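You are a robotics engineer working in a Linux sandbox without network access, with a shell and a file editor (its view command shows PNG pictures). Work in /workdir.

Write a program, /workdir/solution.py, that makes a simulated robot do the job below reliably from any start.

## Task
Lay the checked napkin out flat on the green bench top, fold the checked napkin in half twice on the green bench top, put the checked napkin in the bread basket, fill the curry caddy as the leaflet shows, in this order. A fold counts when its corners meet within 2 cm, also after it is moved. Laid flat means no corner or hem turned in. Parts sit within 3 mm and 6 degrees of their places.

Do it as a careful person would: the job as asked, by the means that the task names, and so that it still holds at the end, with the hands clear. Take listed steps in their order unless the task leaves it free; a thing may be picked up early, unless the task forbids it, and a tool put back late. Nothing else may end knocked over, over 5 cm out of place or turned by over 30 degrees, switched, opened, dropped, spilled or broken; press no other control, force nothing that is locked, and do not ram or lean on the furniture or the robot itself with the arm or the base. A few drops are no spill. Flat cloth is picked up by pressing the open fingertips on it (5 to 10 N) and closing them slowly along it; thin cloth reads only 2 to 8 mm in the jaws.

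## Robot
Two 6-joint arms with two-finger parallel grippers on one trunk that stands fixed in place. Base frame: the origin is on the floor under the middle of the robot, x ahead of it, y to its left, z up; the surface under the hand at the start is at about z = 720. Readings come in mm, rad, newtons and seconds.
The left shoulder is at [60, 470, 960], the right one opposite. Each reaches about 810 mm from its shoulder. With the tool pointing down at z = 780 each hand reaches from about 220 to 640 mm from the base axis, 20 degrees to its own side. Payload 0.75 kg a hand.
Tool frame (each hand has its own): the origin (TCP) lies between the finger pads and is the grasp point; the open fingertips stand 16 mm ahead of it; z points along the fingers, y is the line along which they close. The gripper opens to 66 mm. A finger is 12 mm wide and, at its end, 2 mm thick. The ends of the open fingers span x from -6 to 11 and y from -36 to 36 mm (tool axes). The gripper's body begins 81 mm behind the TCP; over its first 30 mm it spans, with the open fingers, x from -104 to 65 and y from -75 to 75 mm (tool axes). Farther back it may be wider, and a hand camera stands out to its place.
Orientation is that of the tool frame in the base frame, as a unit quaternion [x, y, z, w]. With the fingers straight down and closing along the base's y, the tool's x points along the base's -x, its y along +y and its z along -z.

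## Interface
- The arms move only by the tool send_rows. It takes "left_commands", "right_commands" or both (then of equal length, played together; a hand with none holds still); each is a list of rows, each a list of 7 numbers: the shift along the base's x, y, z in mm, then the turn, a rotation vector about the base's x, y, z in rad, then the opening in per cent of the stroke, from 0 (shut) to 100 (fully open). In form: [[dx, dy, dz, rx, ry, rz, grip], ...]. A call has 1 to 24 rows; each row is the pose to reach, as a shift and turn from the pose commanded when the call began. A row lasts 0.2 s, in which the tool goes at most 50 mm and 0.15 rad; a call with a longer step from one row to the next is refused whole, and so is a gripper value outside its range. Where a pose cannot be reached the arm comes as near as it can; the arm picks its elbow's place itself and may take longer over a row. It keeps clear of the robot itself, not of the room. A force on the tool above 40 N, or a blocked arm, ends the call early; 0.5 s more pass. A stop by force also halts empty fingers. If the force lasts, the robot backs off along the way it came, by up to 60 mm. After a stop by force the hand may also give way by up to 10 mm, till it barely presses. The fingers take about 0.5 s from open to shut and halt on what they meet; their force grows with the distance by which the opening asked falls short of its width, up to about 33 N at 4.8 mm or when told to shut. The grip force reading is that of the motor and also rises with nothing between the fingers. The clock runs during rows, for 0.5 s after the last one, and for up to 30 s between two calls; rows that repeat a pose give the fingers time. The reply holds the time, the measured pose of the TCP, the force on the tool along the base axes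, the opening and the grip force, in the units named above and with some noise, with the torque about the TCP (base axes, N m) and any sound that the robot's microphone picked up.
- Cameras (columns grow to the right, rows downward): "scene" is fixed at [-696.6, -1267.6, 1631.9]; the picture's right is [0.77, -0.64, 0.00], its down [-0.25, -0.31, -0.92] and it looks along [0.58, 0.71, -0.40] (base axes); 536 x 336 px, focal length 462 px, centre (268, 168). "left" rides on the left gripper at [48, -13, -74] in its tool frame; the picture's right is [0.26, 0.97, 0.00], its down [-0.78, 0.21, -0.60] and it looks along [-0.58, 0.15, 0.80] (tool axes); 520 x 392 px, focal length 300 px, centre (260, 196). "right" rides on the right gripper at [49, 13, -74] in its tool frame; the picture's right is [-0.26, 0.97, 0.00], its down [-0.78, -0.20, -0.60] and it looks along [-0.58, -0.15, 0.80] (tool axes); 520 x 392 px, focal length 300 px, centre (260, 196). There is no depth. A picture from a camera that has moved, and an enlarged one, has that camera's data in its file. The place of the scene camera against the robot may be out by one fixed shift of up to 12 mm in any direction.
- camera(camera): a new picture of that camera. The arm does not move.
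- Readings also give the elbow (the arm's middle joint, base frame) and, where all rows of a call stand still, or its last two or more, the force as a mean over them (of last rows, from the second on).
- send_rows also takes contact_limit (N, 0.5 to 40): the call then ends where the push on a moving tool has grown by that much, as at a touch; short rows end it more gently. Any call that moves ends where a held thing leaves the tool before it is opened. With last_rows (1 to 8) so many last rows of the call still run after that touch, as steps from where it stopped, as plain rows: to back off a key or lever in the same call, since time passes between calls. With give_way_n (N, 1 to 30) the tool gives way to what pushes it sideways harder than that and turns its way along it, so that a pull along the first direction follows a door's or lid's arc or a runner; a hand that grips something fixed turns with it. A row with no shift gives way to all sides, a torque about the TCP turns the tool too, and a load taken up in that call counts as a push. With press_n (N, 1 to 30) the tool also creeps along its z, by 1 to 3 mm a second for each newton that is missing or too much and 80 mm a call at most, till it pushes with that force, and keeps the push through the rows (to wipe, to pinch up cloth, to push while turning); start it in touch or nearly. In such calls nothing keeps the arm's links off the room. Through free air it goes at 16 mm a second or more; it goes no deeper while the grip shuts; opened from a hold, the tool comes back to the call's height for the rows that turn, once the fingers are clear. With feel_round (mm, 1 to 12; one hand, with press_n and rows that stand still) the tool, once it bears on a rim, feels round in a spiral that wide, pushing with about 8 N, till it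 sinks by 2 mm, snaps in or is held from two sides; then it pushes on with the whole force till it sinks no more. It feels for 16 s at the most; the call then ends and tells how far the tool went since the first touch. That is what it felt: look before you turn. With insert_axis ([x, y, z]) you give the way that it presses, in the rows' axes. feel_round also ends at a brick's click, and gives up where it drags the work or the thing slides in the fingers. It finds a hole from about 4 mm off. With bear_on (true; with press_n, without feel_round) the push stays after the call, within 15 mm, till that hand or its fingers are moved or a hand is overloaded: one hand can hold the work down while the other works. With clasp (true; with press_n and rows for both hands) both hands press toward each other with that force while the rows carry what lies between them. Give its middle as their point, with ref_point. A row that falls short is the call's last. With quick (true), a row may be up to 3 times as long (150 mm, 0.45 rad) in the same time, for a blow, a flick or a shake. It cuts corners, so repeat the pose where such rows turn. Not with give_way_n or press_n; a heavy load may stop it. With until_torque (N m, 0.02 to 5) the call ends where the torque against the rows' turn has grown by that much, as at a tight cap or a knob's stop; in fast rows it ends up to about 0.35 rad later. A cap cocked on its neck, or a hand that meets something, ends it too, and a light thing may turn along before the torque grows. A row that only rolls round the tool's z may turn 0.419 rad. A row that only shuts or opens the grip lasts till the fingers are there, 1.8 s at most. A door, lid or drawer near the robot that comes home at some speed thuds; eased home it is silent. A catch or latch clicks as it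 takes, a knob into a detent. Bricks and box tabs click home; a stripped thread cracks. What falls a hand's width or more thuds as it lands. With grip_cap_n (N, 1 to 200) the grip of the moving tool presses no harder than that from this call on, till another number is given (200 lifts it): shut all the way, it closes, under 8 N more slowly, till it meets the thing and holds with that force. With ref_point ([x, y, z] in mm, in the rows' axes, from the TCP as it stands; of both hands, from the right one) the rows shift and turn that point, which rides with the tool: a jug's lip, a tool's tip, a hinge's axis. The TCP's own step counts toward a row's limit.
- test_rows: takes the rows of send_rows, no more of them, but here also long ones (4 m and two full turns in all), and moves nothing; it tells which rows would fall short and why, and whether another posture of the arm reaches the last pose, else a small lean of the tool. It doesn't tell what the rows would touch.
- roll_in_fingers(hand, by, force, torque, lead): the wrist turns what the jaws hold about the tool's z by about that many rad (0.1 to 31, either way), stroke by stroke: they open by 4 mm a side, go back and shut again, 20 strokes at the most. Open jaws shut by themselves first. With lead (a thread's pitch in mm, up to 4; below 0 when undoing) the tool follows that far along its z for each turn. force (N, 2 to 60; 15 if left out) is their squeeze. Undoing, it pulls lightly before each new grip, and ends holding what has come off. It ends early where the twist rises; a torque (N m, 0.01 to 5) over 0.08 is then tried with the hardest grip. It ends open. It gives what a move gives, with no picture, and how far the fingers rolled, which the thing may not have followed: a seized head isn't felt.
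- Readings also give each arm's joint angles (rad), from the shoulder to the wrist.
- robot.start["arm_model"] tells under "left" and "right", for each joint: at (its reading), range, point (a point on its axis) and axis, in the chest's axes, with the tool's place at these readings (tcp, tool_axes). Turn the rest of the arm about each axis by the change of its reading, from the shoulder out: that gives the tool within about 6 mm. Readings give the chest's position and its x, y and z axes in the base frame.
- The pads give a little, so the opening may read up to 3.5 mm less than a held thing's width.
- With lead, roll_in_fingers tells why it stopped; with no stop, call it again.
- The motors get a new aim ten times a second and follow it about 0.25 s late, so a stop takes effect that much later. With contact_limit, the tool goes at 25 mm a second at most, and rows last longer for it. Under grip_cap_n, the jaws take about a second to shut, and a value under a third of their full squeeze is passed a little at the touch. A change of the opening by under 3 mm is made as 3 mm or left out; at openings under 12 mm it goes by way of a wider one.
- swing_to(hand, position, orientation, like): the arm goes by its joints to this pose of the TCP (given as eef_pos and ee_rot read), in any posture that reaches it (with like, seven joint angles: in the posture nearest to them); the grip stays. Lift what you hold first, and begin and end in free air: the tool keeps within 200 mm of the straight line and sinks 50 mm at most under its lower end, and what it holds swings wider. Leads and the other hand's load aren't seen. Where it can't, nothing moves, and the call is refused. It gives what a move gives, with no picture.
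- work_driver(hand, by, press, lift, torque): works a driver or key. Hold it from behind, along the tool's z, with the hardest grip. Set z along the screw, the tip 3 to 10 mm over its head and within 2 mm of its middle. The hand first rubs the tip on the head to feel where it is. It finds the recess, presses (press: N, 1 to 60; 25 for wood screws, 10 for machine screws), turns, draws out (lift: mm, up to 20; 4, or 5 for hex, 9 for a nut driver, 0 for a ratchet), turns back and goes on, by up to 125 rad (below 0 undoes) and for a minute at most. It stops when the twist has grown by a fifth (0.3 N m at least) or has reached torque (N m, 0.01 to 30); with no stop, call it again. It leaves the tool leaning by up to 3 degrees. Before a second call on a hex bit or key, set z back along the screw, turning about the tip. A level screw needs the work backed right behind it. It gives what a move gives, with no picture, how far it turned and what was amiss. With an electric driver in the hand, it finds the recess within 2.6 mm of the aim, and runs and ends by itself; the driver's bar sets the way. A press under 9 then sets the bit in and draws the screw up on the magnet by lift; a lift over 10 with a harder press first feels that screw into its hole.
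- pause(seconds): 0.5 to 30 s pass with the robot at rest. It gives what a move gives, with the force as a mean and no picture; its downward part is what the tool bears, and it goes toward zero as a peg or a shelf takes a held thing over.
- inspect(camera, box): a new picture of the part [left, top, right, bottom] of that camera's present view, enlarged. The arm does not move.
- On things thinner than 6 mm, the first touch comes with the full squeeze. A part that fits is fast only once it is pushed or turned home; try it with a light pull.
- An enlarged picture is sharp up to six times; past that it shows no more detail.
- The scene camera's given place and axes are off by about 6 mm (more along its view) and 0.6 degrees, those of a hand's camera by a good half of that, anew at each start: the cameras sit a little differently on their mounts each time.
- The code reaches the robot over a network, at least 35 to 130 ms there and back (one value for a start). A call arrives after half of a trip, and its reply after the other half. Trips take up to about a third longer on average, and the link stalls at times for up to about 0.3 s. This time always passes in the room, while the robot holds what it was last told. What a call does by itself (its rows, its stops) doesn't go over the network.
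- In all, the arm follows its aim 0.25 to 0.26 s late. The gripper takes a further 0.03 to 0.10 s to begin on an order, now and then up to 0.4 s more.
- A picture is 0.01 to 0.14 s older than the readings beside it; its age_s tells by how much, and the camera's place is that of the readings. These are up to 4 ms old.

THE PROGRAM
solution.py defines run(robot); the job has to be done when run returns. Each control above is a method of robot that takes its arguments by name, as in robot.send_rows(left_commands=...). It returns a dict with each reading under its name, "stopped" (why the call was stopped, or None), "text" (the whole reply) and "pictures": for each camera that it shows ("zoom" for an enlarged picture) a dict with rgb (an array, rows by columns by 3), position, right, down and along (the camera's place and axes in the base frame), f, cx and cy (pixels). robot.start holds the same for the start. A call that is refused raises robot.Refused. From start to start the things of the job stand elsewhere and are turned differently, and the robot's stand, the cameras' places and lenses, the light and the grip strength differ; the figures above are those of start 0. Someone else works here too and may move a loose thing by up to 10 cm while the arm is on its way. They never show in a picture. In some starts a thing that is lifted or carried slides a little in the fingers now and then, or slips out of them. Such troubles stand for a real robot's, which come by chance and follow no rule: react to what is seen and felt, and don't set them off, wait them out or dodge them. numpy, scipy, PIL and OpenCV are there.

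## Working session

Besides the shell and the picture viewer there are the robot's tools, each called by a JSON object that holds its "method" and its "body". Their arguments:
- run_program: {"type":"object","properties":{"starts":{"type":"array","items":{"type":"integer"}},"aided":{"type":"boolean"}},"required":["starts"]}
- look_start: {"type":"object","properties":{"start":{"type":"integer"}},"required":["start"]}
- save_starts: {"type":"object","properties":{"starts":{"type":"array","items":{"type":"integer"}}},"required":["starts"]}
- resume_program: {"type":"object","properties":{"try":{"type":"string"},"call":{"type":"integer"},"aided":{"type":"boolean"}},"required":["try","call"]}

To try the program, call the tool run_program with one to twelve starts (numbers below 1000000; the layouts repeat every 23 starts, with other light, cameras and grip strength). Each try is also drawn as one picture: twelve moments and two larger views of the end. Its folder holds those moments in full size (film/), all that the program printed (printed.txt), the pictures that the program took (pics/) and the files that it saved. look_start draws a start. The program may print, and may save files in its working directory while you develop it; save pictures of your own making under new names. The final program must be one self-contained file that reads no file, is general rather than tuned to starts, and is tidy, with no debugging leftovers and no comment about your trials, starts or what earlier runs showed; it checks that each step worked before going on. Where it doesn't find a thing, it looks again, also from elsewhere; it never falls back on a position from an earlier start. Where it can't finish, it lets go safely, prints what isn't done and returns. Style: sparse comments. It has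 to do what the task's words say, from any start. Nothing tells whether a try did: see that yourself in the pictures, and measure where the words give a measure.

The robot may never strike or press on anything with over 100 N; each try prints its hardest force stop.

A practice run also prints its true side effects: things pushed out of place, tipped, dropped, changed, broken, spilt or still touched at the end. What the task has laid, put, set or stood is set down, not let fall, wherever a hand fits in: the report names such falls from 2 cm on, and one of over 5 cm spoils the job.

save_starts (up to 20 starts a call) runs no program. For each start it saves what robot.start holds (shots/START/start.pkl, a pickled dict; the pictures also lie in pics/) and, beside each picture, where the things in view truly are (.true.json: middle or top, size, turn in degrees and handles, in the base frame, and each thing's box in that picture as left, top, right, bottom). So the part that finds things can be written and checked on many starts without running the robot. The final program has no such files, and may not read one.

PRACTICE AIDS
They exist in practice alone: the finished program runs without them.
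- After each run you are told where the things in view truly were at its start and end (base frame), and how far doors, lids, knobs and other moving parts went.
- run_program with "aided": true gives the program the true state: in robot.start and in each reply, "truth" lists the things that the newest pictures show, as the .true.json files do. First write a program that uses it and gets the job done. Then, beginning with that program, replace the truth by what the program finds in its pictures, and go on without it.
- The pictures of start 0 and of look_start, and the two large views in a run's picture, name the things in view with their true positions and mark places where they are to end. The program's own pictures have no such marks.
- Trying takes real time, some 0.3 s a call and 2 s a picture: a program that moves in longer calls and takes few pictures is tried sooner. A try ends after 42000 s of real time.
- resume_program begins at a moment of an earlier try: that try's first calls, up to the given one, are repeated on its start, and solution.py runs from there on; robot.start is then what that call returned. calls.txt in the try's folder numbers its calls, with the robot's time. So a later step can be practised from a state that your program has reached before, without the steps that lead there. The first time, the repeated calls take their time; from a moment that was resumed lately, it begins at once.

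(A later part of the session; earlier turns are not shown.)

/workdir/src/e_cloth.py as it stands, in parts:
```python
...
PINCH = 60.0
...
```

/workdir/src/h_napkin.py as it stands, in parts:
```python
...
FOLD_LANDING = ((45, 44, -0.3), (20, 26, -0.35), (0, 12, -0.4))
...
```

{"method": "run_program", "body": {"starts": [0,1,4,5,6,8,9,12,13,15,18,21], "aided": true}}

```text
start 0: the program ran to its end; ended at 681 s after 477 calls; force stops 1, the hardest at 43 N; side effects: none; picture: runs/045_start0/film.png
truly, at the start (base frame, mm): checked napkin middle [293.0, 69.0, 738.0], its own corners [[197.0, 65.0, 731.0], [293.0, 20.0, 721.0], [413.0, 67.0, 728.0], [273.0, 223.0, 743.0]], 27% lying open; green bench top top [490.0, 63.0, 720.0], turned -90.0 degrees; roti basket top [432.0, -257.0, 724.0], turned -83.0 degrees; curry caddy middle [389.0, 420.0, 732.0], turned -93.0 degrees; yellow dhal pot middle [288.0, 315.0, 741.0], turned 100.0 degrees; green chutney pot middle [504.0, 396.0, 741.0], turned 67.0 degrees; green pot lid middle [288.0, 542.0, 732.0], turned -163.0 degrees; bread basket middle [432.0, -257.0, 737.0], turned -83.0 degrees; leaflet middle [673.0, 330.0, 853.0], turned -97.0 degrees
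truly, at the end (base frame, mm): checked napkin middle [414.0, -71.0, 723.0], its own corners [[557.0, -231.0, 726.0], [542.0, 97.0, 721.0], [251.0, 85.0, 721.0], [277.0, -239.0, 721.0]], 86% lying open; green bench top top [490.0, 63.0, 720.0], turned -90.0 degrees; roti basket top [435.0, -379.0, 724.0], turned -89.0 degrees; curry caddy middle [389.0, 420.0, 732.0], turned -93.0 degrees; yellow dhal pot middle [288.0, 315.0, 741.0], turned 100.0 degrees; yellow pot lid middle [473.0, 317.0, 732.0], turned 104.0 degrees; red pot lid middle [287.0, 406.0, 732.0], turned 92.0 degrees; green chutney pot middle [504.0, 396.0, 741.0], turned 67.0 degrees; green pot lid middle [288.0, 542.0, 732.0], turned -163.0 degrees; bread basket middle [435.0, -379.0, 737.0], turned -89.0 degrees; leaflet middle [674.0, 332.0, 853.0], turned -97.0 degrees
EXCEPTION

start 1: the program ran to its end; ended at 680 s after 501 calls; force stops 0; side effects: roti napkin is still touched; picture: runs/045_start1/film.png
truly, at the start (base frame, mm): checked napkin middle [491.0, 12.0, 736.0], its own corners [[390.0, 54.0, 721.0], [454.0, -44.0, 721.0], [602.0, -44.0, 721.0], [570.0, 167.0, 721.0]], 35% lying open; green bench top top [590.0, 63.0, 720.0], turned -90.0 degrees; roti basket top [425.0, -248.0, 724.0], turned -69.0 degrees; curry caddy middle [535.0, 383.0, 732.0], turned -82.0 degrees; yellow dhal pot middle [399.0, 363.0, 741.0], turned -122.0 degrees; yellow pot lid middle [291.0, 274.0, 732.0], turned 116.0 degrees; red curry pot middle [423.0, 189.0, 741.0], turned -35.0 degrees; red pot lid middle [280.0, 496.0, 732.0], turned 16.0 degrees; green chutney pot middle [371.0, 466.0, 741.0], turned -122.0 degrees; green pot lid middle [310.0, 367.0, 732.0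], turned -85.0 degrees; bread basket middle [425.0, -248.0, 737.0], turned -69.0 degrees
truly, at the end (base frame, mm): checked napkin middle [409.0, 35.0, 838.0], its own corners [[354.0, -21.0, 763.0], [396.0, -36.0, 779.0], [345.0, -17.0, 770.0], [349.0, -19.0, 763.0]], 7% lying open; green bench top top [590.0, 63.0, 720.0], turned -90.0 degrees; roti basket top [425.0, -308.0, 724.0], turned -89.0 degrees; curry caddy middle [535.0, 383.0, 732.0], turned -82.0 degrees; yellow dhal pot middle [399.0, 363.0, 741.0], turned -122.0 degrees; yellow pot lid middle [291.0, 274.0, 732.0], turned 116.0 degrees; red curry pot middle [445.0, 294.0, 741.0], turned -21.0 degrees; red pot lid middle [280.0, 496.0, 732.0], turned 16.0 degrees; green chutney pot middle [371.0, 466.0, 741.0], turned -122.0 degrees; green pot lid middle [310.0, 367.0, 732.0], turned -85.0 degrees; bread basket middle [425.0, -308.0, 737.0], turned -89.0 degrees; leaflet middle [763.0, 271.0, 853.0], turned -95.0 degrees
truly, parts that move: desk fan speed dial turns from 0 (shut) to 120 (open) degrees: 0 at the start, 0 to 0 on the way, 0 at the end
EXCEPTION

start 4: the program ran to its end; ended at 681 s after 477 calls; force stops 0; side effects: none; picture: runs/045_start4/film.png
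truly, at the start (base frame, mm): checked napkin middle [442.0, 44.0, 740.0], its own corners [[331.0, 49.0, 721.0], [405.0, -35.0, 721.0], [536.0, -22.0, 721.0], [422.0, 104.0, 722.0]], 22% lying open; green bench top top [590.0, 63.0, 720.0], turned -90.0 degrees; roti basket top [416.0, -272.0, 724.0], turned -80.0 degrees; curry caddy middle [546.0, 392.0, 732.0], turned 112.0 degrees; yellow dhal pot middle [361.0, 393.0, 741.0], turned 100.0 degrees; yellow pot lid middle [291.0, 159.0, 732.0], turned -17.0 degrees; red curry pot middle [381.0, 294.0, 741.0], turned -109.0 degrees; red pot lid middle [379.0, 591.0, 732.0], turned -169.0 degrees; green chutney pot middle [367.0, 511.0, 741.0], turned 15.0 degrees; green pot lid middle [284.0, 303.0, 732.0], turned 18.0 degrees; bread basket middle [416.0, -272.0, 737.0], turned -80.0 degrees
truly, at the end (base frame, mm): checked napkin middle [376.0, 63.0, 723.0], its own corners [[261.0, 48.0, 730.0], [266.0, 49.0, 725.0], [263.0, 52.0, 722.0], [273.0, 46.0, 721.0]], 26% lying open; green bench top top [590.0, 63.0, 720.0], turned -90.0 degrees; roti basket top [418.0, -307.0, 724.0], turned -89.0 degrees; curry caddy middle [546.0, 392.0, 732.0], turned 112.0 degrees; yellow dhal pot middle [361.0, 393.0, 741.0], turned 100.0 degrees; yellow pot lid middle [469.0, 271.0, 732.0], turned 10.0 degrees; red curry pot middle [381.0, 294.0, 741.0], turned -109.0 degrees; green chutney pot middle [367.0, 511.0, 741.0], turned 15.0 degrees; green pot lid middle [284.0, 303.0, 732.0], turned 18.0 degrees; bread basket middle [418.0, -307.0, 737.0], turned -89.0 degrees; leaflet middle [745.0, 408.0, 853.0], turned -92.0 degrees
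truly, parts that move: desk fan speed dial turns from 0 (shut) to 120 (open) degrees: 0 at the start, 0 to 0 on the way, 0 at the end
EXCEPTION

start 5: the program ran to its end; ended at 683 s after 465 calls; force stops 1, the hardest at 45 N; side effects: none; picture: runs/045_start5/film.png
truly, at the start (base frame, mm): checked napkin middle [328.0, 62.0, 741.0], its own corners [[236.0, 118.0, 721.0], [254.0, -22.0, 721.0], [392.0, -21.0, 721.0], [351.0, 187.0, 721.0]], 29% lying open; green bench top top [490.0, 63.0, 720.0], turned -90.0 degrees; roti basket top [413.0, -223.0, 724.0], turned -81.0 degrees; curry caddy middle [385.0, 378.0, 732.0], turned -90.0 degrees; yellow dhal pot middle [275.0, 240.0, 741.0], turned -90.0 degrees; yellow pot lid middle [217.0, 379.0, 732.0], turned -152.0 degrees; red curry pot middle [476.0, 339.0, 741.0], turned -140.0 degrees; red pot lid middle [254.0, 577.0, 732.0], turned 66.0 degrees; green chutney pot middle [354.0, 544.0, 741.0], turned 106.0 degrees; green pot lid middle [239.0, 472.0, 732.0], turned 26.0 degrees; bread basket middle [413.0, -223.0, 737.0], turned -81.0 degrees; leaflet middle [690.0, 278.0, 853.0], turned -90.0 degrees
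truly, at the end (base frame, mm): checked napkin middle [464.0, 4.0, 728.0], its own corners [[511.0, -46.0, 729.0], [404.0, -120.0, 725.0], [294.0, 125.0, 721.0], [585.0, 169.0, 721.0]], 60% lying open; green bench top top [490.0, 63.0, 720.0], turned -90.0 degrees; roti basket top [413.0, -301.0, 724.0], turned -89.0 degrees; curry caddy middle [385.0, 378.0, 732.0], turned -90.0 degrees; yellow dhal pot middle [271.0, 274.0, 741.0], turned -85.0 degrees; yellow pot lid middle [217.0, 379.0, 732.0], turned -152.0 degrees; red pot lid middle [254.0, 577.0, 732.0], turned 66.0 degrees; green chutney pot middle [354.0, 544.0, 741.0], turned 106.0 degrees; green pot lid middle [239.0, 472.0, 732.0], turned 26.0 degrees; bread basket middle [413.0, -301.0, 737.0], turned -89.0 degrees; leaflet middle [690.0, 278.0, 853.0], turned -90.0 degrees
EXCEPTION

start 6: the program ran to its end; ended at 681 s after 454 calls; force stops 0; side effects: roti napkin is still touched; picture: runs/045_start6/film.png
truly, at the start (base frame, mm): checked napkin middle [426.0, 68.0, 740.0], its own corners [[345.0, 138.0, 731.0], [345.0, 9.0, 721.0], [443.0, -32.0, 721.0], [492.0, 137.0, 751.0]], 28% lying open; roti basket top [441.0, -190.0, 724.0], turned -71.0 degrees; curry caddy middle [492.0, 439.0, 732.0], turned 102.0 degrees; yellow dhal pot middle [384.0, 479.0, 741.0], turned 71.0 degrees; yellow pot lid middle [308.0, 367.0, 732.0], turned 1.0 degrees; red curry pot middle [348.0, 224.0, 741.0], turned -92.0 degrees; red pot lid middle [268.0, 437.0, 732.0], turned -4.0 degrees; green chutney pot middle [382.0, 617.0, 741.0], turned 94.0 degrees; green pot lid middle [235.0, 537.0, 732.0], turned 2.0 degrees; bread basket middle [441.0, -190.0, 737.0], turned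 -71.0 degrees; leaflet middle [715.0, 391.0, 853.0], turned -96.0 degrees
truly, at the end (base frame, mm): checked napkin middle [427.0, 86.0, 733.0], its own corners [[461.0, -130.0, 721.0], [472.0, 100.0, 734.0], [408.0, 190.0, 720.0], [410.0, 68.0, 721.0]], 30% lying open; green bench top top [540.0, 113.0, 720.0], turned -90.0 degrees; roti basket top [428.0, -310.0, 724.0], turned -89.0 degrees; curry caddy middle [492.0, 439.0, 732.0], turned 102.0 degrees; yellow dhal pot middle [384.0, 479.0, 741.0], turned 71.0 degrees; yellow pot lid middle [308.0, 367.0, 732.0], turned 1.0 degrees; red curry pot middle [417.0, 311.0, 741.0], turned -81.0 degrees; red pot lid middle [268.0, 437.0, 732.0], turned -4.0 degrees; green chutney pot middle [382.0, 617.0, 741.0], turned 94.0 degrees; green pot lid middle [235.0, 537.0, 732.0], turned 2.0 degrees; bread basket middle [428.0, -310.0, 737.0], turned -89.0 degrees; leaflet middle [715.0, 391.0, 853.0], turned -96.0 degrees
truly, parts that move: desk fan speed dial turns from 0 (shut) to 120 (open) degrees: 0 at the start, 0 to 0 on the way, 0 at the end
EXCEPTION

start 8: the program ran to its end; ended at 681 s after 484 calls; force stops 0; side effects: roti napkin is still touched; picture: runs/045_start8/film.png
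truly, at the start (base frame, mm): checked napkin middle [462.0, 57.0, 739.0], its own corners [[354.0, 78.0, 721.0], [396.0, -33.0, 725.0], [544.0, -14.0, 721.0], [531.0, 199.0, 721.0]], 28% lying open; green bench top top [590.0, 63.0, 720.0], turned -90.0 degrees; roti basket top [385.0, -232.0, 724.0], turned -89.0 degrees; curry caddy middle [571.0, 323.0, 732.0], turned 23.0 degrees; yellow dhal pot middle [394.0, 492.0, 741.0], turned 61.0 degrees; red curry pot middle [409.0, 266.0, 741.0], turned -93.0 degrees; red pot lid middle [306.0, 451.0, 732.0], turned 118.0 degrees; green chutney pot middle [590.0, 476.0, 741.0], turned -163.0 degrees; green pot lid middle [320.0, 309.0, 732.0], turned 76.0 degrees; bread basket middle [385.0, -232.0, 737.0], turned -89.0 degrees
truly, at the end (base frame, mm): checked napkin middle [412.0, 1.0, 726.0], its own corners [[530.0, -171.0, 731.0], [253.0, -152.0, 733.0], [289.0, 172.0, 721.0], [542.0, 160.0, 723.0]], 84% lying open; green bench top top [590.0, 63.0, 720.0], turned -90.0 degrees; roti basket top [386.0, -309.0, 724.0], turned -91.0 degrees; curry caddy middle [571.0, 323.0, 732.0], turned 23.0 degrees; yellow dhal pot middle [394.0, 492.0, 741.0], turned 61.0 degrees; yellow pot lid middle [475.0, 389.0, 732.0], turned -76.0 degrees; red curry pot middle [404.0, 344.0, 741.0], turned -83.0 degrees; red pot lid middle [306.0, 451.0, 732.0], turned 118.0 degrees; green chutney pot middle [590.0, 476.0, 741.0], turned -163.0 degrees; green pot lid middle [320.0, 309.0, 732.0], turned 76.0 degrees; bread basket middle [386.0, -309.0, 737.0], turned -91.0 degrees; leaflet middle [811.0, 355.0, 853.0], turned -88.0 degrees
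EXCEPTION

start 9: the program ran to its end; ended at 680 s after 482 calls; force stops 0; side effects: none; picture: runs/045_start9/film.png
truly, at the start (base frame, mm): checked napkin middle [428.0, 55.0, 740.0], its own corners [[346.0, 93.0, 721.0], [414.0, -16.0, 721.0], [519.0, 15.0, 721.0], [438.0, 212.0, 721.0]], 30% lying open; green bench top top [590.0, 63.0, 720.0], turned -90.0 degrees; roti basket top [529.0, -328.0, 724.0], turned -121.0 degrees; curry caddy middle [485.0, 378.0, 732.0], turned -90.0 degrees; yellow dhal pot middle [577.0, 269.0, 741.0], turned -45.0 degrees; yellow pot lid middle [379.0, 166.0, 732.0], turned -133.0 degrees; red curry pot middle [393.0, 257.0, 741.0], turned -94.0 degrees; red pot lid middle [309.0, 306.0, 732.0], turned -131.0 degrees; green chutney pot middle [381.0, 406.0, 741.0], turned 83.0 degrees; green pot lid middle [342.0, 556.0, 732.0], turned 64.0 degrees; bread basket middle [529.0, -328.0, 737.0], turned -121.0 degrees
truly, at the end (base frame, mm): checked napkin middle [420.0, 18.0, 722.0], its own corners [[338.0, -148.0, 726.0], [346.0, -150.0, 725.0], [343.0, 182.0, 721.0], [342.0, 186.0, 722.0]], 49% lying open; green bench top top [590.0, 63.0, 720.0], turned -90.0 degrees; roti basket top [422.0, -327.0, 724.0], turned -89.0 degrees; curry caddy middle [485.0, 378.0, 732.0], turned -90.0 degrees; yellow dhal pot middle [577.0, 269.0, 741.0], turned -45.0 degrees; yellow pot lid middle [305.0, 451.0, 732.0], turned -94.0 degrees; red curry pot middle [391.0, 317.0, 741.0], turned -86.0 degrees; red pot lid middle [309.0, 306.0, 732.0], turned -131.0 degrees; green chutney pot middle [381.0, 406.0, 741.0], turned 83.0 degrees; green pot lid middle [342.0, 556.0, 732.0], turned 64.0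 degrees; bread basket middle [422.0, -327.0, 737.0], turned -89.0 degrees; leaflet middle [743.0, 388.0, 853.0], turned -95.0 degrees
EXCEPTION

start 12: the program ran to its end; ended at 681 s after 496 calls; force stops 0; side effects: roti napkin is still touched; picture: runs/045_start12/film.png
truly, at the start (base frame, mm): checked napkin middle [421.0, 56.0, 740.0], its own corners [[348.0, 100.0, 726.0], [387.0, -1.0, 721.0], [498.0, -22.0, 721.0], [523.0, 176.0, 721.0]], 25% lying open; green bench top top [540.0, 113.0, 720.0], turned -90.0 degrees; roti basket top [380.0, -258.0, 724.0], turned -84.0 degrees; curry caddy middle [527.0, 399.0, 732.0], turned -78.0 degrees; yellow dhal pot middle [440.0, 594.0, 741.0], turned -74.0 degrees; yellow pot lid middle [252.0, 349.0, 732.0], turned -94.0 degrees; red curry pot middle [335.0, 311.0, 741.0], turned 34.0 degrees; red pot lid middle [415.0, 510.0, 732.0], turned -71.0 degrees; green chutney pot middle [263.0, 616.0, 741.0], turned 125.0 degrees; green pot lid middle [353.0, 393.0, 732.0], turned 0.0 degrees; bread basket middle [380.0, -258.0, 737.0], turned -84.0 degrees; leaflet middle [723.0, 375.0, 853.0], turned -86.0 degrees
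truly, at the end (base frame, mm): checked napkin middle [399.0, -14.0, 722.0], its own corners [[233.0, 154.0, 724.0], [556.0, 152.0, 734.0], [566.0, -174.0, 721.0], [238.0, -173.0, 729.0]], 98% lying open; green bench top top [540.0, 113.0, 720.0], turned -90.0 degrees; roti basket top [388.0, -316.0, 724.0], turned -89.0 degrees; curry caddy middle [527.0, 399.0, 732.0], turned -78.0 degrees; yellow dhal pot middle [440.0, 594.0, 741.0], turned -74.0 degrees; yellow pot lid middle [252.0, 349.0, 732.0], turned -94.0 degrees; red curry pot middle [335.0, 311.0, 741.0], turned 34.0 degrees; red pot lid middle [415.0, 510.0, 732.0], turned -71.0 degrees; green chutney pot middle [263.0, 616.0, 741.0], turned 125.0 degrees; green pot lid middle [353.0, 393.0, 732.0], turned 0.0 degrees; bread basket middle [388.0, -316.0, 737.0], turned -89.0 degrees; leaflet middle [723.0, 375.0, 853.0], turned -86.0 degrees
EXCEPTION

start 13: the program ran to its end; ended at 681 s after 478 calls; force stops 0; side effects: roti napkin is still touched; picture: runs/045_start13/film.png
truly, at the start (base frame, mm): checked napkin middle [422.0, 36.0, 740.0], its own corners [[348.0, 83.0, 722.0], [378.0, -24.0, 721.0], [513.0, -48.0, 722.0], [448.0, 93.0, 726.0]], 20% lying open; green bench top top [590.0, 63.0, 720.0], turned -90.0 degrees; roti basket top [504.0, -293.0, 724.0], turned -102.0 degrees; curry caddy middle [586.0, 457.0, 732.0], turned 27.0 degrees; yellow dhal pot middle [406.0, 404.0, 741.0], turned -88.0 degrees; yellow pot lid middle [315.0, 218.0, 732.0], turned -21.0 degrees; red curry pot middle [422.0, 227.0, 741.0], turned -62.0 degrees; red pot lid middle [524.0, 292.0, 732.0], turned -27.0 degrees; green chutney pot middle [360.0, 493.0, 741.0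], turned 77.0 degrees; green pot lid middle [307.0, 370.0, 732.0], turned -111.0 degrees; bread basket middle [504.0, -293.0, 737.0], turned -102.0 degrees
truly, at the end (base frame, mm): checked napkin middle [499.0, 11.0, 731.0], its own corners [[510.0, -126.0, 721.0], [520.0, 172.0, 751.0], [523.0, 178.0, 720.0], [459.0, -118.0, 721.0]], 27% lying open; green bench top top [590.0, 63.0, 720.0], turned -90.0 degrees; roti basket top [431.0, -314.0, 724.0], turned -91.0 degrees; curry caddy middle [586.0, 457.0, 732.0], turned 27.0 degrees; yellow dhal pot middle [406.0, 404.0, 741.0], turned -88.0 degrees; yellow pot lid middle [453.0, 494.0, 732.0], turned 27.0 degrees; red curry pot middle [418.0, 303.0, 741.0], turned -52.0 degrees; red pot lid middle [524.0, 292.0, 732.0], turned -27.0 degrees; green chutney pot middle [360.0, 493.0, 741.0], turned 77.0 degrees; green pot lid middle [307.0, 370.0, 732.0], turned -111.0 degrees; bread basket middle [431.0, -314.0, 737.0], turned -91.0 degrees; leaflet middle [813.0, 359.0, 853.0], turned -90.0 degrees
truly, parts that move: desk fan speed dial turns from 0 (shut) to 120 (open) degrees: 0 at the start, 0 to 0 on the way, 0 at the end
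EXCEPTION

start 15: the program ran to its end; ended at 681 s after 459 calls; force stops 0; side effects: none; picture: runs/045_start15/film.png
truly, at the start (base frame, mm): checked napkin middle [417.0, 25.0, 741.0], its own corners [[340.0, 77.0, 728.0], [377.0, -19.0, 721.0], [483.0, -56.0, 721.0], [509.0, 160.0, 721.0]], 30% lying open; green bench top top [590.0, 63.0, 720.0], turned -90.0 degrees; roti basket top [391.0, -292.0, 724.0], turned -92.0 degrees; curry caddy middle [578.0, 435.0, 732.0], turned 117.0 degrees; yellow dhal pot middle [316.0, 308.0, 741.0], turned -170.0 degrees; yellow pot lid middle [408.0, 411.0, 732.0], turned 48.0 degrees; red curry pot middle [395.0, 321.0, 741.0], turned -175.0 degrees; red pot lid middle [295.0, 389.0, 732.0], turned -112.0 degrees; green chutney pot middle [429.0, 516.0, 741.0], turned -70.0 degrees; green pot lid middle [315.0, 481.0, 732.0], turned 115.0 degrees; bread basket middle [391.0, -292.0, 737.0], turned -92.0 degrees
truly, at the end (base frame, mm): checked napkin middle [379.0, 65.0, 724.0], its own corners [[265.0, 51.0, 721.0], [268.0, 64.0, 721.0], [265.0, 58.0, 721.0], [274.0, 46.0, 721.0]], 26% lying open; green bench top top [590.0, 63.0, 720.0], turned -90.0 degrees; roti basket top [393.0, -311.0, 724.0], turned -91.0 degrees; curry caddy middle [578.0, 435.0, 732.0], turned 117.0 degrees; yellow dhal pot middle [316.0, 308.0, 741.0], turned -170.0 degrees; yellow pot lid middle [408.0, 411.0, 732.0], turned 48.0 degrees; red curry pot middle [395.0, 321.0, 741.0], turned -175.0 degrees; red pot lid middle [295.0, 389.0, 732.0], turned -112.0 degrees; green chutney pot middle [429.0, 516.0, 741.0], turned -70.0 degrees; green pot lid middle [315.0, 481.0, 732.0], turned 115.0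 degrees; bread basket middle [393.0, -311.0, 737.0], turned -91.0 degrees; leaflet middle [787.0, 370.0, 853.0], turned -94.0 degrees
truly, parts that move: desk fan speed dial turns from 0 (shut) to 120 (open) degrees: 0 at the start, 0 to 0 on the way, 0 at the end
EXCEPTION

start 18: the program ran to its end; ended at 685 s after 472 calls; force stops 0; side effects: roti napkin is still touched; picture: runs/045_start18/film.png
truly, at the start (base frame, mm): checked napkin middle [493.0, 141.0, 740.0], its own corners [[403.0, 131.0, 728.0], [498.0, 75.0, 721.0], [591.0, 96.0, 721.0], [465.0, 304.0, 721.0]], 30% lying open; green bench top top [590.0, 163.0, 720.0], turned -90.0 degrees; roti basket top [410.0, -184.0, 724.0], turned -91.0 degrees; curry caddy middle [586.0, 487.0, 732.0], turned 136.0 degrees; yellow dhal pot middle [416.0, 505.0, 741.0], turned -100.0 degrees; yellow pot lid middle [340.0, 276.0, 732.0], turned -6.0 degrees; red curry pot middle [293.0, 561.0, 741.0], turned -33.0 degrees; red pot lid middle [419.0, 430.0, 732.0], turned -171.0 degrees; green chutney pot middle [498.0, 666.0, 741.0], turned 74.0 degrees; green pot lid middle [296.0, 387.0, 732.0], turned -121.0 degrees; bread basket middle [410.0, -184.0, 737.0], turned -91.0 degrees
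truly, at the end (base frame, mm): checked napkin middle [391.0, 51.0, 723.0], its own corners [[255.0, 150.0, 721.0], [254.0, 138.0, 723.0], [392.0, -114.0, 728.0], [392.0, -113.0, 721.0]], 44% lying open; green bench top top [590.0, 163.0, 720.0], turned -90.0 degrees; roti basket top [406.0, -288.0, 724.0], turned -89.0 degrees; curry caddy middle [586.0, 487.0, 732.0], turned 136.0 degrees; yellow dhal pot middle [416.0, 505.0, 741.0], turned -100.0 degrees; yellow pot lid middle [340.0, 276.0, 732.0], turned -6.0 degrees; red curry pot middle [293.0, 561.0, 741.0], turned -33.0 degrees; red pot lid middle [419.0, 430.0, 732.0], turned -171.0 degrees; green chutney pot middle [498.0, 666.0, 741.0], turned 74.0 degrees; bread basket middle [406.0, -288.0, 737.0], turned -89.0 degrees
truly, parts that move: desk fan speed dial turns from 0 (shut) to 120 (open) degrees: 0 at the start, 0 to 0 on the way, 0 at the end
EXCEPTION

start 21: the program ran to its end; ended at 680 s after 470 calls; force stops 1, the hardest at 49 N; side effects: roti napkin is still touched; picture: runs/045_start21/film.png
truly, at the start (base frame, mm): checked napkin middle [477.0, 106.0, 740.0], its own corners [[397.0, 146.0, 721.0], [435.0, 16.0, 721.0], [547.0, 39.0, 721.0], [539.0, 266.0, 721.0]], 30% lying open; green bench top top [590.0, 113.0, 720.0], turned -90.0 degrees; roti basket top [405.0, -251.0, 724.0], turned -82.0 degrees; curry caddy middle [482.0, 464.0, 732.0], turned -90.0 degrees; yellow dhal pot middle [583.0, 466.0, 741.0], turned 73.0 degrees; yellow pot lid middle [352.0, 455.0, 732.0], turned -13.0 degrees; red curry pot middle [390.0, 240.0, 741.0], turned -107.0 degrees; red pot lid middle [314.0, 572.0, 732.0], turned 141.0 degrees; green chutney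 pot middle [411.0, 623.0, 741.0], turned 88.0 degrees; green pot lid middle [310.0, 194.0, 732.0], turned 88.0 degrees; bread basket middle [405.0, -251.0, 737.0], turned -82.0 degrees; leaflet middle [755.0, 383.0, 853.0], turned -96.0 degrees
truly, at the end (base frame, mm): checked napkin middle [361.0, 23.0, 739.0], its own corners [[237.0, 187.0, 689.0], [230.0, -141.0, 688.0], [450.0, -149.0, 767.0], [470.0, 183.0, 755.0]], 70% lying open; green bench top top [590.0, 113.0, 720.0], turned -90.0 degrees; roti basket top [408.0, -316.0, 724.0], turned -89.0 degrees; curry caddy middle [482.0, 464.0, 732.0], turned -90.0 degrees; yellow dhal pot middle [583.0, 466.0, 741.0], turned 73.0 degrees; yellow pot lid middle [352.0, 455.0, 732.0], turned -13.0 degrees; red curry pot middle [366.0, 310.0, 741.0], turned -103.0 degrees; red pot lid middle [314.0, 572.0, 732.0], turned 141.0 degrees; green chutney pot middle [411.0, 623.0, 741.0], turned 88.0 degrees; green pot lid middle [448.0, 295.0, 732.0], turned 89.0 degrees; bread basket middle [408.0, -316.0, 737.0], turned -89.0 degrees; leaflet middle [755.0, 383.0, 853.0], turned -96.0 degrees
EXCEPTION
```

```bash
cd /workdir; for d in runs/045_start*; do echo "== $d"; grep -E "^QUAD|^MID|STOWED|DONE|Error|Failed|^END" $d/log.txt | cut -c1-150; done
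```

```text
== runs/045_start0
MID flat moves(L,R) [[12.0, -18.0], [17.0, -18.0]] mv [-18.  12.  17. -18.] dist [[-142.0, 151.0], [-145.0, 154.0]] jaws True good True
MID half moves(L,R) [[11.0, -35.0]] mv [ 11.  11. -42. -29.] dist [[-162.0, -155.0, 124.0, 129.0], [-154.0, -147.0, 132.0, 137.0]] jaws True good True
QUAD hang       len [  3  18   6 -27] lat [ 29 -20 -67  58] z [ 1 36 84  1] D 153 tilt -0.02 -0.02 #217
QUAD fling      len [ 39  27 -41 -25] lat [ 41 -13 -79  51] z [5 2 1 1] D 144 tilt -0.15 -0.37 #223
    nap.put_away(); print('STOWED t=%.0f'%spy.t); pairs('end')
END t=681 real 6770
== runs/045_start1
MID flat moves(L,R) [[14.0, -23.0], [15.0, -19.0]] mv [-19.  15.  14. -23.] dist [[-145.0, 149.0], [-142.0, 149.0]] jaws True good True
MID half moves(L,R) [[18.0, -19.0]] mv [-19. -19.  18.  18.] dist [[-145.0, -145.0, 145.0, 151.0], [-144.0, -144.0, 146.0, 152.0]] jaws True good True
    nap.put_away(); print('STOWED t=%.0f'%spy.t); pairs('end')
END t=680 real 5600
== runs/045_start12
MID flat moves(L,R) [[17.0, -22.0], [17.0, -19.0]] mv [ 17. -19. -22.  17.] dist [[-148.0, 143.0], [-146.0, 141.0]] jaws True good True
MID half moves(L,R) [[22.0, -13.0]] mv [-13. -13.  23.  21.] dist [[-148.0, -146.0, 148.0, 154.0], [-140.0, -139.0, 155.0, 161.0]] jaws False good Tru
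    nap.put_away(); print('STOWED t=%.0f'%spy.t); pairs('end')
END t=681 real 6149
== runs/045_start13
MID flat moves(L,R) [[14.0, -19.0], [12.0, -22.0]] mv [ 14.  12. -22. -19.] dist [[-154.0, 147.0], [-152.0, 146.0]] jaws True good True
MID half moves(L,R) [[38.0, -16.0]] mv [ 43. -17. -15.  33.] dist [[-125.0, -90.0, 145.0, 152.0], [-121.0, -85.0, 149.0, 157.0]] jaws True good False
    nap.put_away(); print('STOWED t=%.0f'%spy.t); pairs('end')
END t=681 real 6539
== runs/045_start15
MID flat moves(L,R) [[12.0, -20.0], [15.0, -20.0]] mv [-20. -20.  12.  15.] dist [[-148.0, 142.0], [-146.0, 149.0]] jaws True good True
MID half moves(L,R) [[34.0, -28.0]] mv [-22.  31.  36. -33.] dist [[-130.0, -128.0, 131.0, 150.0], [-131.0, -130.0, 129.0, 148.0]] jaws True good Fals
MID half moves(L,R) [[33.0, -8.0]] mv [-9. 33. 34. -7.] dist [[-126.0, -124.0, 132.0, 148.0], [-123.0, -122.0, 135.0, 150.0]] jaws True good False
MID flat moves(L,R) [[15.0, -20.0], [15.0, -21.0]] mv [-21. -20.  15.  15.] dist [[-155.0, 144.0], [-149.0, 150.0]] jaws True good True
MID half moves(L,R) [[17.0, -18.0]] mv [-17.  17.  18. -18.] dist [[-148.0, -146.0, 150.0, 152.0], [-150.0, -148.0, 148.0, 150.0]] jaws True good True
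QUAD hang       len [-4  1  7 -5] lat [-1  8 -7  0] z [42 44 47 46] D 15 tilt -0.01 -0.03 #412
QUAD fling      len [ 1  3  4 -7] lat [ 1  4 -2 -4] z [1 1 2 1] D 12 tilt -0.15 -0.38 #418
QUAD hang-.85   len [-4  1  7 -4] lat [-2  8 -5 -1] z [25 26 36 27] D 18 tilt -0.67 -0.78 #421
QUAD fling-.85  len [ 1  2  2 -5] lat [-1  5  0 -3] z [1 2 2 1] D 10 tilt -0.15 -0.53 #427
QUAD drag-.3    len [  3   5  18 -26] lat [  4   6   1 -11] z [1 2 1 5] D 45 tilt -0.14 -0.28 #431
QUAD drag-.85   len [ -1   6  16 -21] lat [-7  9  2 -4] z [1 1 1 2] D 38 tilt -0.13 -0.53 #435
QUAD tree-.3    len [ -1   9  12 -21] lat [-6 11 -1 -4] z [1 1 1 2] D 33 tilt -0.15 -0.29 #439
QUAD tree-.85   len [ -1   9  12 -20] lat [-8 11  0 -3] z [1 1 1 1] D 32 tilt -0.14 -0.52 #443
QUAD fling      len [ 0  5  3 -9] lat [-5  8  0 -3] z [1 1 1 1] D 18 tilt -0.15 -0.38 #451
QUAD shaken     len [  1   5   5 -10] lat [-5  8  0 -3] z [1 1 1 1] D 18 tilt -0.09 -0.37 #453
QUAD jerked     len [  0   5   5 -11] lat [-5  8  0 -3] z [1 1 1 1] D 19 tilt -0.09 -0.38 #456
    nap.put_away(); print('STOWED t=%.0f'%spy.t); pairs('end')
END t=681 real 6806
== runs/045_start18
MID flat moves(L,R) [[14.0, -24.0], [14.0, -21.0]] mv [-24.  14.  14. -21.] dist [[-151.0, 145.0], [-149.0, 148.0]] jaws True good True
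    nap.put_away(); print('STOWED t=%.0f'%spy.t); pairs('end')
END t=685 real 5700
== runs/045_start21
MID flat moves(L,R) [[16.0, -37.0], [14.0, -16.0]] mv [ 14. -16. -37.  16.] dist [[-142.0, 151.0], [-146.0, 136.0]] jaws True good True
MID half moves(L,R) [[21.0, -13.0]] mv [-15. -12.  19.  24.] dist [[-156.0, -144.0, 148.0, 152.0], [-156.0, -144.0, 148.0, 152.0]] jaws True good True
QUAD hang       len [-23 -23  15  31] lat [  7  16 -14 -10] z [44 44 28 50] D 60 tilt -0.02 -0.03 #240
QUAD fling      len [-13  -5  17   0] lat [  6  17  -9 -15] z [1 1 1 1] D 34 tilt -0.15 -0.38 #246
    nap.put_away(); print('STOWED t=%.0f'%spy.t); pairs('end')
END t=680 real 6187
== runs/045_start4
MID flat moves(L,R) [[14.0, -20.0], [4.0, -22.0]] mv [ 14. -20. -22.   4.] dist [[-141.0, 153.0], [-145.0, 151.0]] jaws True good True
MID half moves(L,R) [[22.0, -19.0]] mv [ 21.  23. -20. -18.] dist [[-145.0, -137.0, 147.0, 153.0], [-139.0, -131.0, 153.0, 160.0]] jaws True good True
QUAD hang       len [ 12   4   0 -17] lat [-9 -2  4  7] z [53 52 38 49] D 33 tilt -0.01 -0.02 #430
QUAD fling      len [ 1 -2  6 -5] lat [-6 -3  8  1] z [13  5  1  1] D 18 tilt -0.15 -0.37 #436
QUAD hang-.85   len [ 21  -1  -2 -18] lat [-8 -3  4  7] z [44 40 24 31] D 44 tilt -0.68 -0.76 #439
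QUAD fling-.85  len [ 0 -3  5 -2] lat [-5 -3  5  3] z [12  6  1  1] D 15 tilt -0.16 -0.52 #445
QUAD drag-.3    len [ 13   0   2 -15] lat [-1 -3  2  2] z [9 2 1 1] D 29 tilt -0.13 -0.28 #449
QUAD drag-.85   len [ 12   6  -2 -15] lat [ 0  0 -1  1] z [9 2 1 1] D 28 tilt -0.14 -0.51 #453
QUAD tree-.3    len [ 17   5  10 -31] lat [-3 -4 -6 13] z [11  8  1  1] D 51 tilt -0.15 -0.28 #457
QUAD tree-.85   len [ 14   5  13 -32] lat [-9 -6 -5 20] z [9 6 1 1] D 54 tilt -0.15 -0.51 #461
QUAD fling      len [ 4  0  4 -8] lat [-3  0  1  2] z [11  5  2  1] D 15 tilt -0.15 -0.37 #469
QUAD shaken     len [ 3  0  5 -7] lat [-4  0  1  3] z [10  5  2  1] D 15 tilt -0.10 -0.36 #471
QUAD jerked     len [ 3  0  4 -7] lat [-4  0  0  3] z [10  5  2  1] D 15 tilt -0.10 -0.36 #474
    nap.put_away(); print('STOWED t=%.0f'%spy.t); pairs('end')
END t=681 real 5891
== runs/045_start5
MID flat moves(L,R) [[13.0, -20.0], [19.0, -19.0]] mv [ 19. -19. -20.  13.] dist [[-145.0, 140.0], [-149.0, 143.0]] jaws True good True
MID half moves(L,R) [[14.0, -10.0]] mv [-16.  -4.  12.  16.] dist [[-163.0, -154.0, 144.0, 151.0], [-161.0, -153.0, 145.0, 153.0]] jaws True good True
QUAD hang       len [  0 -12  -7  19] lat [-38  36  38 -36] z [38  1  1 34] D 84 tilt 0.00 -0.02 #287
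QUAD fling      len [-26  -6  33  -2] lat [-44  46  31 -33] z [2 1 1 2] D 95 tilt -0.15 -0.37 #293
    nap.put_away(); print('STOWED t=%.0f'%spy.t); pairs('end')
END t=683 real 6523
== runs/045_start6
MID flat moves(L,R) [[12.0, -17.0], [9.0, -25.0]] mv [ 12.   9. -25. -17.] dist [[-148.0, 148.0], [-154.0, 146.0]] jaws True good True
MID half moves(L,R) [[29.0, -24.0]] mv [ 42. -29. -19.  16.] dist [[-160.0, -132.0, 125.0, 141.0], [-155.0, -126.0, 130.0, 146.0]] jaws True good True
QUAD hang       len [  8 -19 -11  23] lat [-4 -6 -7 17] z [60 67 52 36] D 57 tilt 0.01 -0.03 #207
QUAD fling      len [-10 -16   2  25] lat [-15  -6  -2  22] z [1 1 2 2] D 50 tilt -0.15 -0.37 #213
    nap.put_away(); print('STOWED t=%.0f'%spy.t); pairs('end')
END t=681 real 6878
== runs/045_start8
MID flat moves(L,R) [[14.0, -22.0], [16.0, -47.0]] mv [-47.  16.  14. -22.] dist [[-141.0, 120.0], [-152.0, 142.0]] jaws True good False
    nap.put_away(); print('STOWED t=%.0f'%spy.t); pairs('end')
END t=681 real 5443
== runs/045_start9
MID flat moves(L,R) [[17.0, -19.0], [16.0, -19.0]] mv [ 16. -19. -19.  17.] dist [[-158.0, 134.0], [-157.0, 139.0]] jaws True good True
    nap.put_away(); print('STOWED t=%.0f'%spy.t); pairs('end')
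END t=680 real 5434
```

```bash
cd /workdir
cat tools/ov.py | head -40; for d in runs/045_start*; do echo "== $d: $(awk '/^ look|^  look/{split($0,a,"Cloth\\("); t=$3; printf "%s ", substr(a[2],1,4)} /smooth_corner.*True/{printf "S "} /^ first_fold/{printf "[F1 %s] ",$3} /^ second_fold/{printf "[F2 %s] ",$3} /^ save/{printf "SLIP "} /end_hold/{printf "E "}' $d/log.txt)"; done
```

```text
# ov.py RUN 'starts' [first look index] : rectified overhead looks, one row per start (up = +x, left = +y)
import sys,re; sys.path.insert(0,'/workdir/tools')
from dev import *
W=int(os.environ.get('W',190)); R=215
def rectified(views,c,W,R=R):
    g=np.dstack(np.meshgrid(np.linspace(c[0]+R,c[0]-R,2*W),np.linspace(c[1]+R,c[1]-R,2*W),indexing='ij')); out=np.zeros((2*W,2*W,3),np.uint8)
    for v,p in views[::-1]:
        uv=v.pixels(g,2); ok=(uv[...,0]>0)&(uv[...,0]<519)&(uv[...,1]>0)&(uv[...,1]<391); out[ok]=sample(bgr(p),uv)[ok]
    return cv2.resize(out,(W,W),interpolation=cv2.INTER_AREA)
def pairs(d):
    arms,b=run_state(d); L=load(d+'/log.pkl'); out=[]; last=-9
    for p,q in zip(L,L[1:]):
        if p['cam']=='left' and p['tag'].endswith('look') and p['f']<310 and q['f']>310 and q['cam']=='left':
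            if q['n']-last>4:
                w=View(arms['left'],p); z=View(arms['left'],q,w.tint); T=[t for t in q['truth'] or [] if 'own_corners' in t]
                out.append(([(z,q),(w,p)],T[0] if T else None,q['n']))
            last=q['n']
    return out
if __name__=='__main__':
  rows=[]
  for s in sys.argv[2].split(','):
    d=glob.glob(f'/workdir/runs/{sys.argv[1]}_*start{s}')[0]; log=open(d+'/log.txt').read().split('\n'); ims=[]
    ev=[(int(re.search(r'#\d+-(\d+)',l)[1]),l.split()[0]+('+' if l.split('->')[0].strip().endswith(' 1.00)') else '-' if '-1.00)' in l else '')) for l in log if re.match(r' \w+ #',l) and not l.startswith(' look')]
    for views,T,n in pairs(d):
        if T is None or T['lies_open']<float(os.environ.get('MIN',.0)): continue
        c=vec(410,20) if not os.environ.get('CEN') else np.array(T['centre'][:2]); im=rectified(views,c,W,int(os.environ.get('R',R))); r=int(os.environ.get('R',R))
        for k in T['own_corners']: cv2.circle(im,(int((c[1]+r-k[1])/2/r*W),int((c[0]+r-k[0])/2/r*W)),2,(255,0,0),-1)
        e=[x for m,x in ev if m<n]
        cv2.putText(im,f"{s} #{n} {T['lies_open']} {e[-1][:9] if e else ''}",(2,11),0,.4,(0,255,255),1); ims.append(im)
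    rows.append(ims)
  n=int(os.environ.get('N',max(map(len,rows))))
  rows=[r[i:i+n] for r in rows for i in range(0,len(r),n)]
  cv2.imwrite('/workdir/view/a.png',np.vstack([np.hstack(r+[np.zeros((W,W,3),np.uint8)]*(n-len(r))) for r in rows]))
== runs/045_start0: 0.28 0.26 0.26 0.42 0.75 0.99 S 1.00 [F1 t=235] 0.52 [F2 t=251] 0.52 [F2 t=283] 0.30 0.23 0.24 0.32 0.30 E 0.33 0.47 0.70 0.75 0.73  
== runs/045_start1: 0.34 0.34 0.80 0.87 0.78 0.93 0.80 0.93 0.97 S 1.01 0.88 0.82 0.99 S 0.97 1.00 S 1.00 0.78 0.99 S 1.01 [F1 t=636] 0.52 [F2 t=652] 0.52 [F2 t=680] 
== runs/045_start12: 0.24 0.53 0.97 S 1.00 [F1 t=168] 0.53 [F2 t=184] 0.52 [F2 t=209] 0.47 0.36 0.41 0.53 0.80 0.81 0.91 0.98 SLIP 0.47 0.85 0.92 0.97 S 1.01 [F1 t=681] 
== runs/045_start13: 0.21 0.21 0.22 0.46 0.87 SLIP 0.93 1.01 1.03 [F1 t=339] 0.52 [F2 t=355] 0.52 [F2 t=383] 0.50 0.44 0.28 0.28 0.28 0.40 E 0.35 0.25 
== runs/045_start15: 0.30 0.64 0.77 0.99 S 1.00 [F1 t=208] 0.52 [F2 t=225] 0.51 [F2 t=253] 0.50 [F2 t=284] 0.50 0.35 0.47 0.52 0.82 0.94 1.02 [F1 t=564] 0.51 [F2 t=582] 0.51 
== runs/045_start18: 0.30 E 0.45 0.65 0.75 0.86 0.89 0.88 SLIP 0.85 0.88 1.01 S 0.98 0.90 SLIP 0.94 0.94 S 0.77 0.74 SLIP 0.75 SLIP 0.75 1.03 [F1 t=642] 0.53 [F2 t=659] 0.53 
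== runs/045_start21: 0.30 0.30 0.57 1.01 S 0.96 0.82 1.01 [F1 t=288] 0.53 [F2 t=304] 0.53 [F2 t=336] 0.29 0.25 SLIP 0.25 0.24 0.24 E 0.40 0.50 0.47 0.95 S 0.93 
== runs/045_start4: 0.22 0.22 E 0.51 0.74 SLIP 0.73 0.61 0.81 0.96 S 0.97 0.95 S 1.01 1.01 S 1.01 0.86 SLIP 0.85 1.01 [F1 t=566] 0.52 [F2 t=583] 0.52 
== runs/045_start5: 0.29 0.29 0.40 0.68 SLIP 0.36 0.43 0.89 1.00 S 1.01 [F1 t=354] 0.52 [F2 t=371] 0.52 [F2 t=406] 0.28 0.21 SLIP 0.34 0.28 0.45 0.43 0.62 
== runs/045_start6: 0.28 0.28 0.46 0.90 SLIP 0.95 S 0.99 [F1 t=239] 0.51 [F2 t=257] 0.52 [F2 t=292] 0.29 0.27 0.26 0.22 0.23 E 0.31 0.29 0.22 0.31 SLIP 0.32 E 
== runs/045_start8: 0.28 0.28 0.77 0.95 S 0.94 1.00 S 1.00 1.02 S 1.02 0.80 0.93 1.03 S 0.99 SLIP 0.94 0.86 1.03 S 1.01 [F1 t=602] 0.94 0.96 S 0.97 
== runs/045_start9: 0.30 0.35 0.35 0.35 0.63 SLIP 0.62 SLIP 0.62 0.34 0.65 1.00 S 1.00 1.01 S 1.00 1.01 S 1.01 1.02 S 1.02 1.02 S 1.01 1.02 [F1 t=669] 0.52 [F2 t=680] 
```

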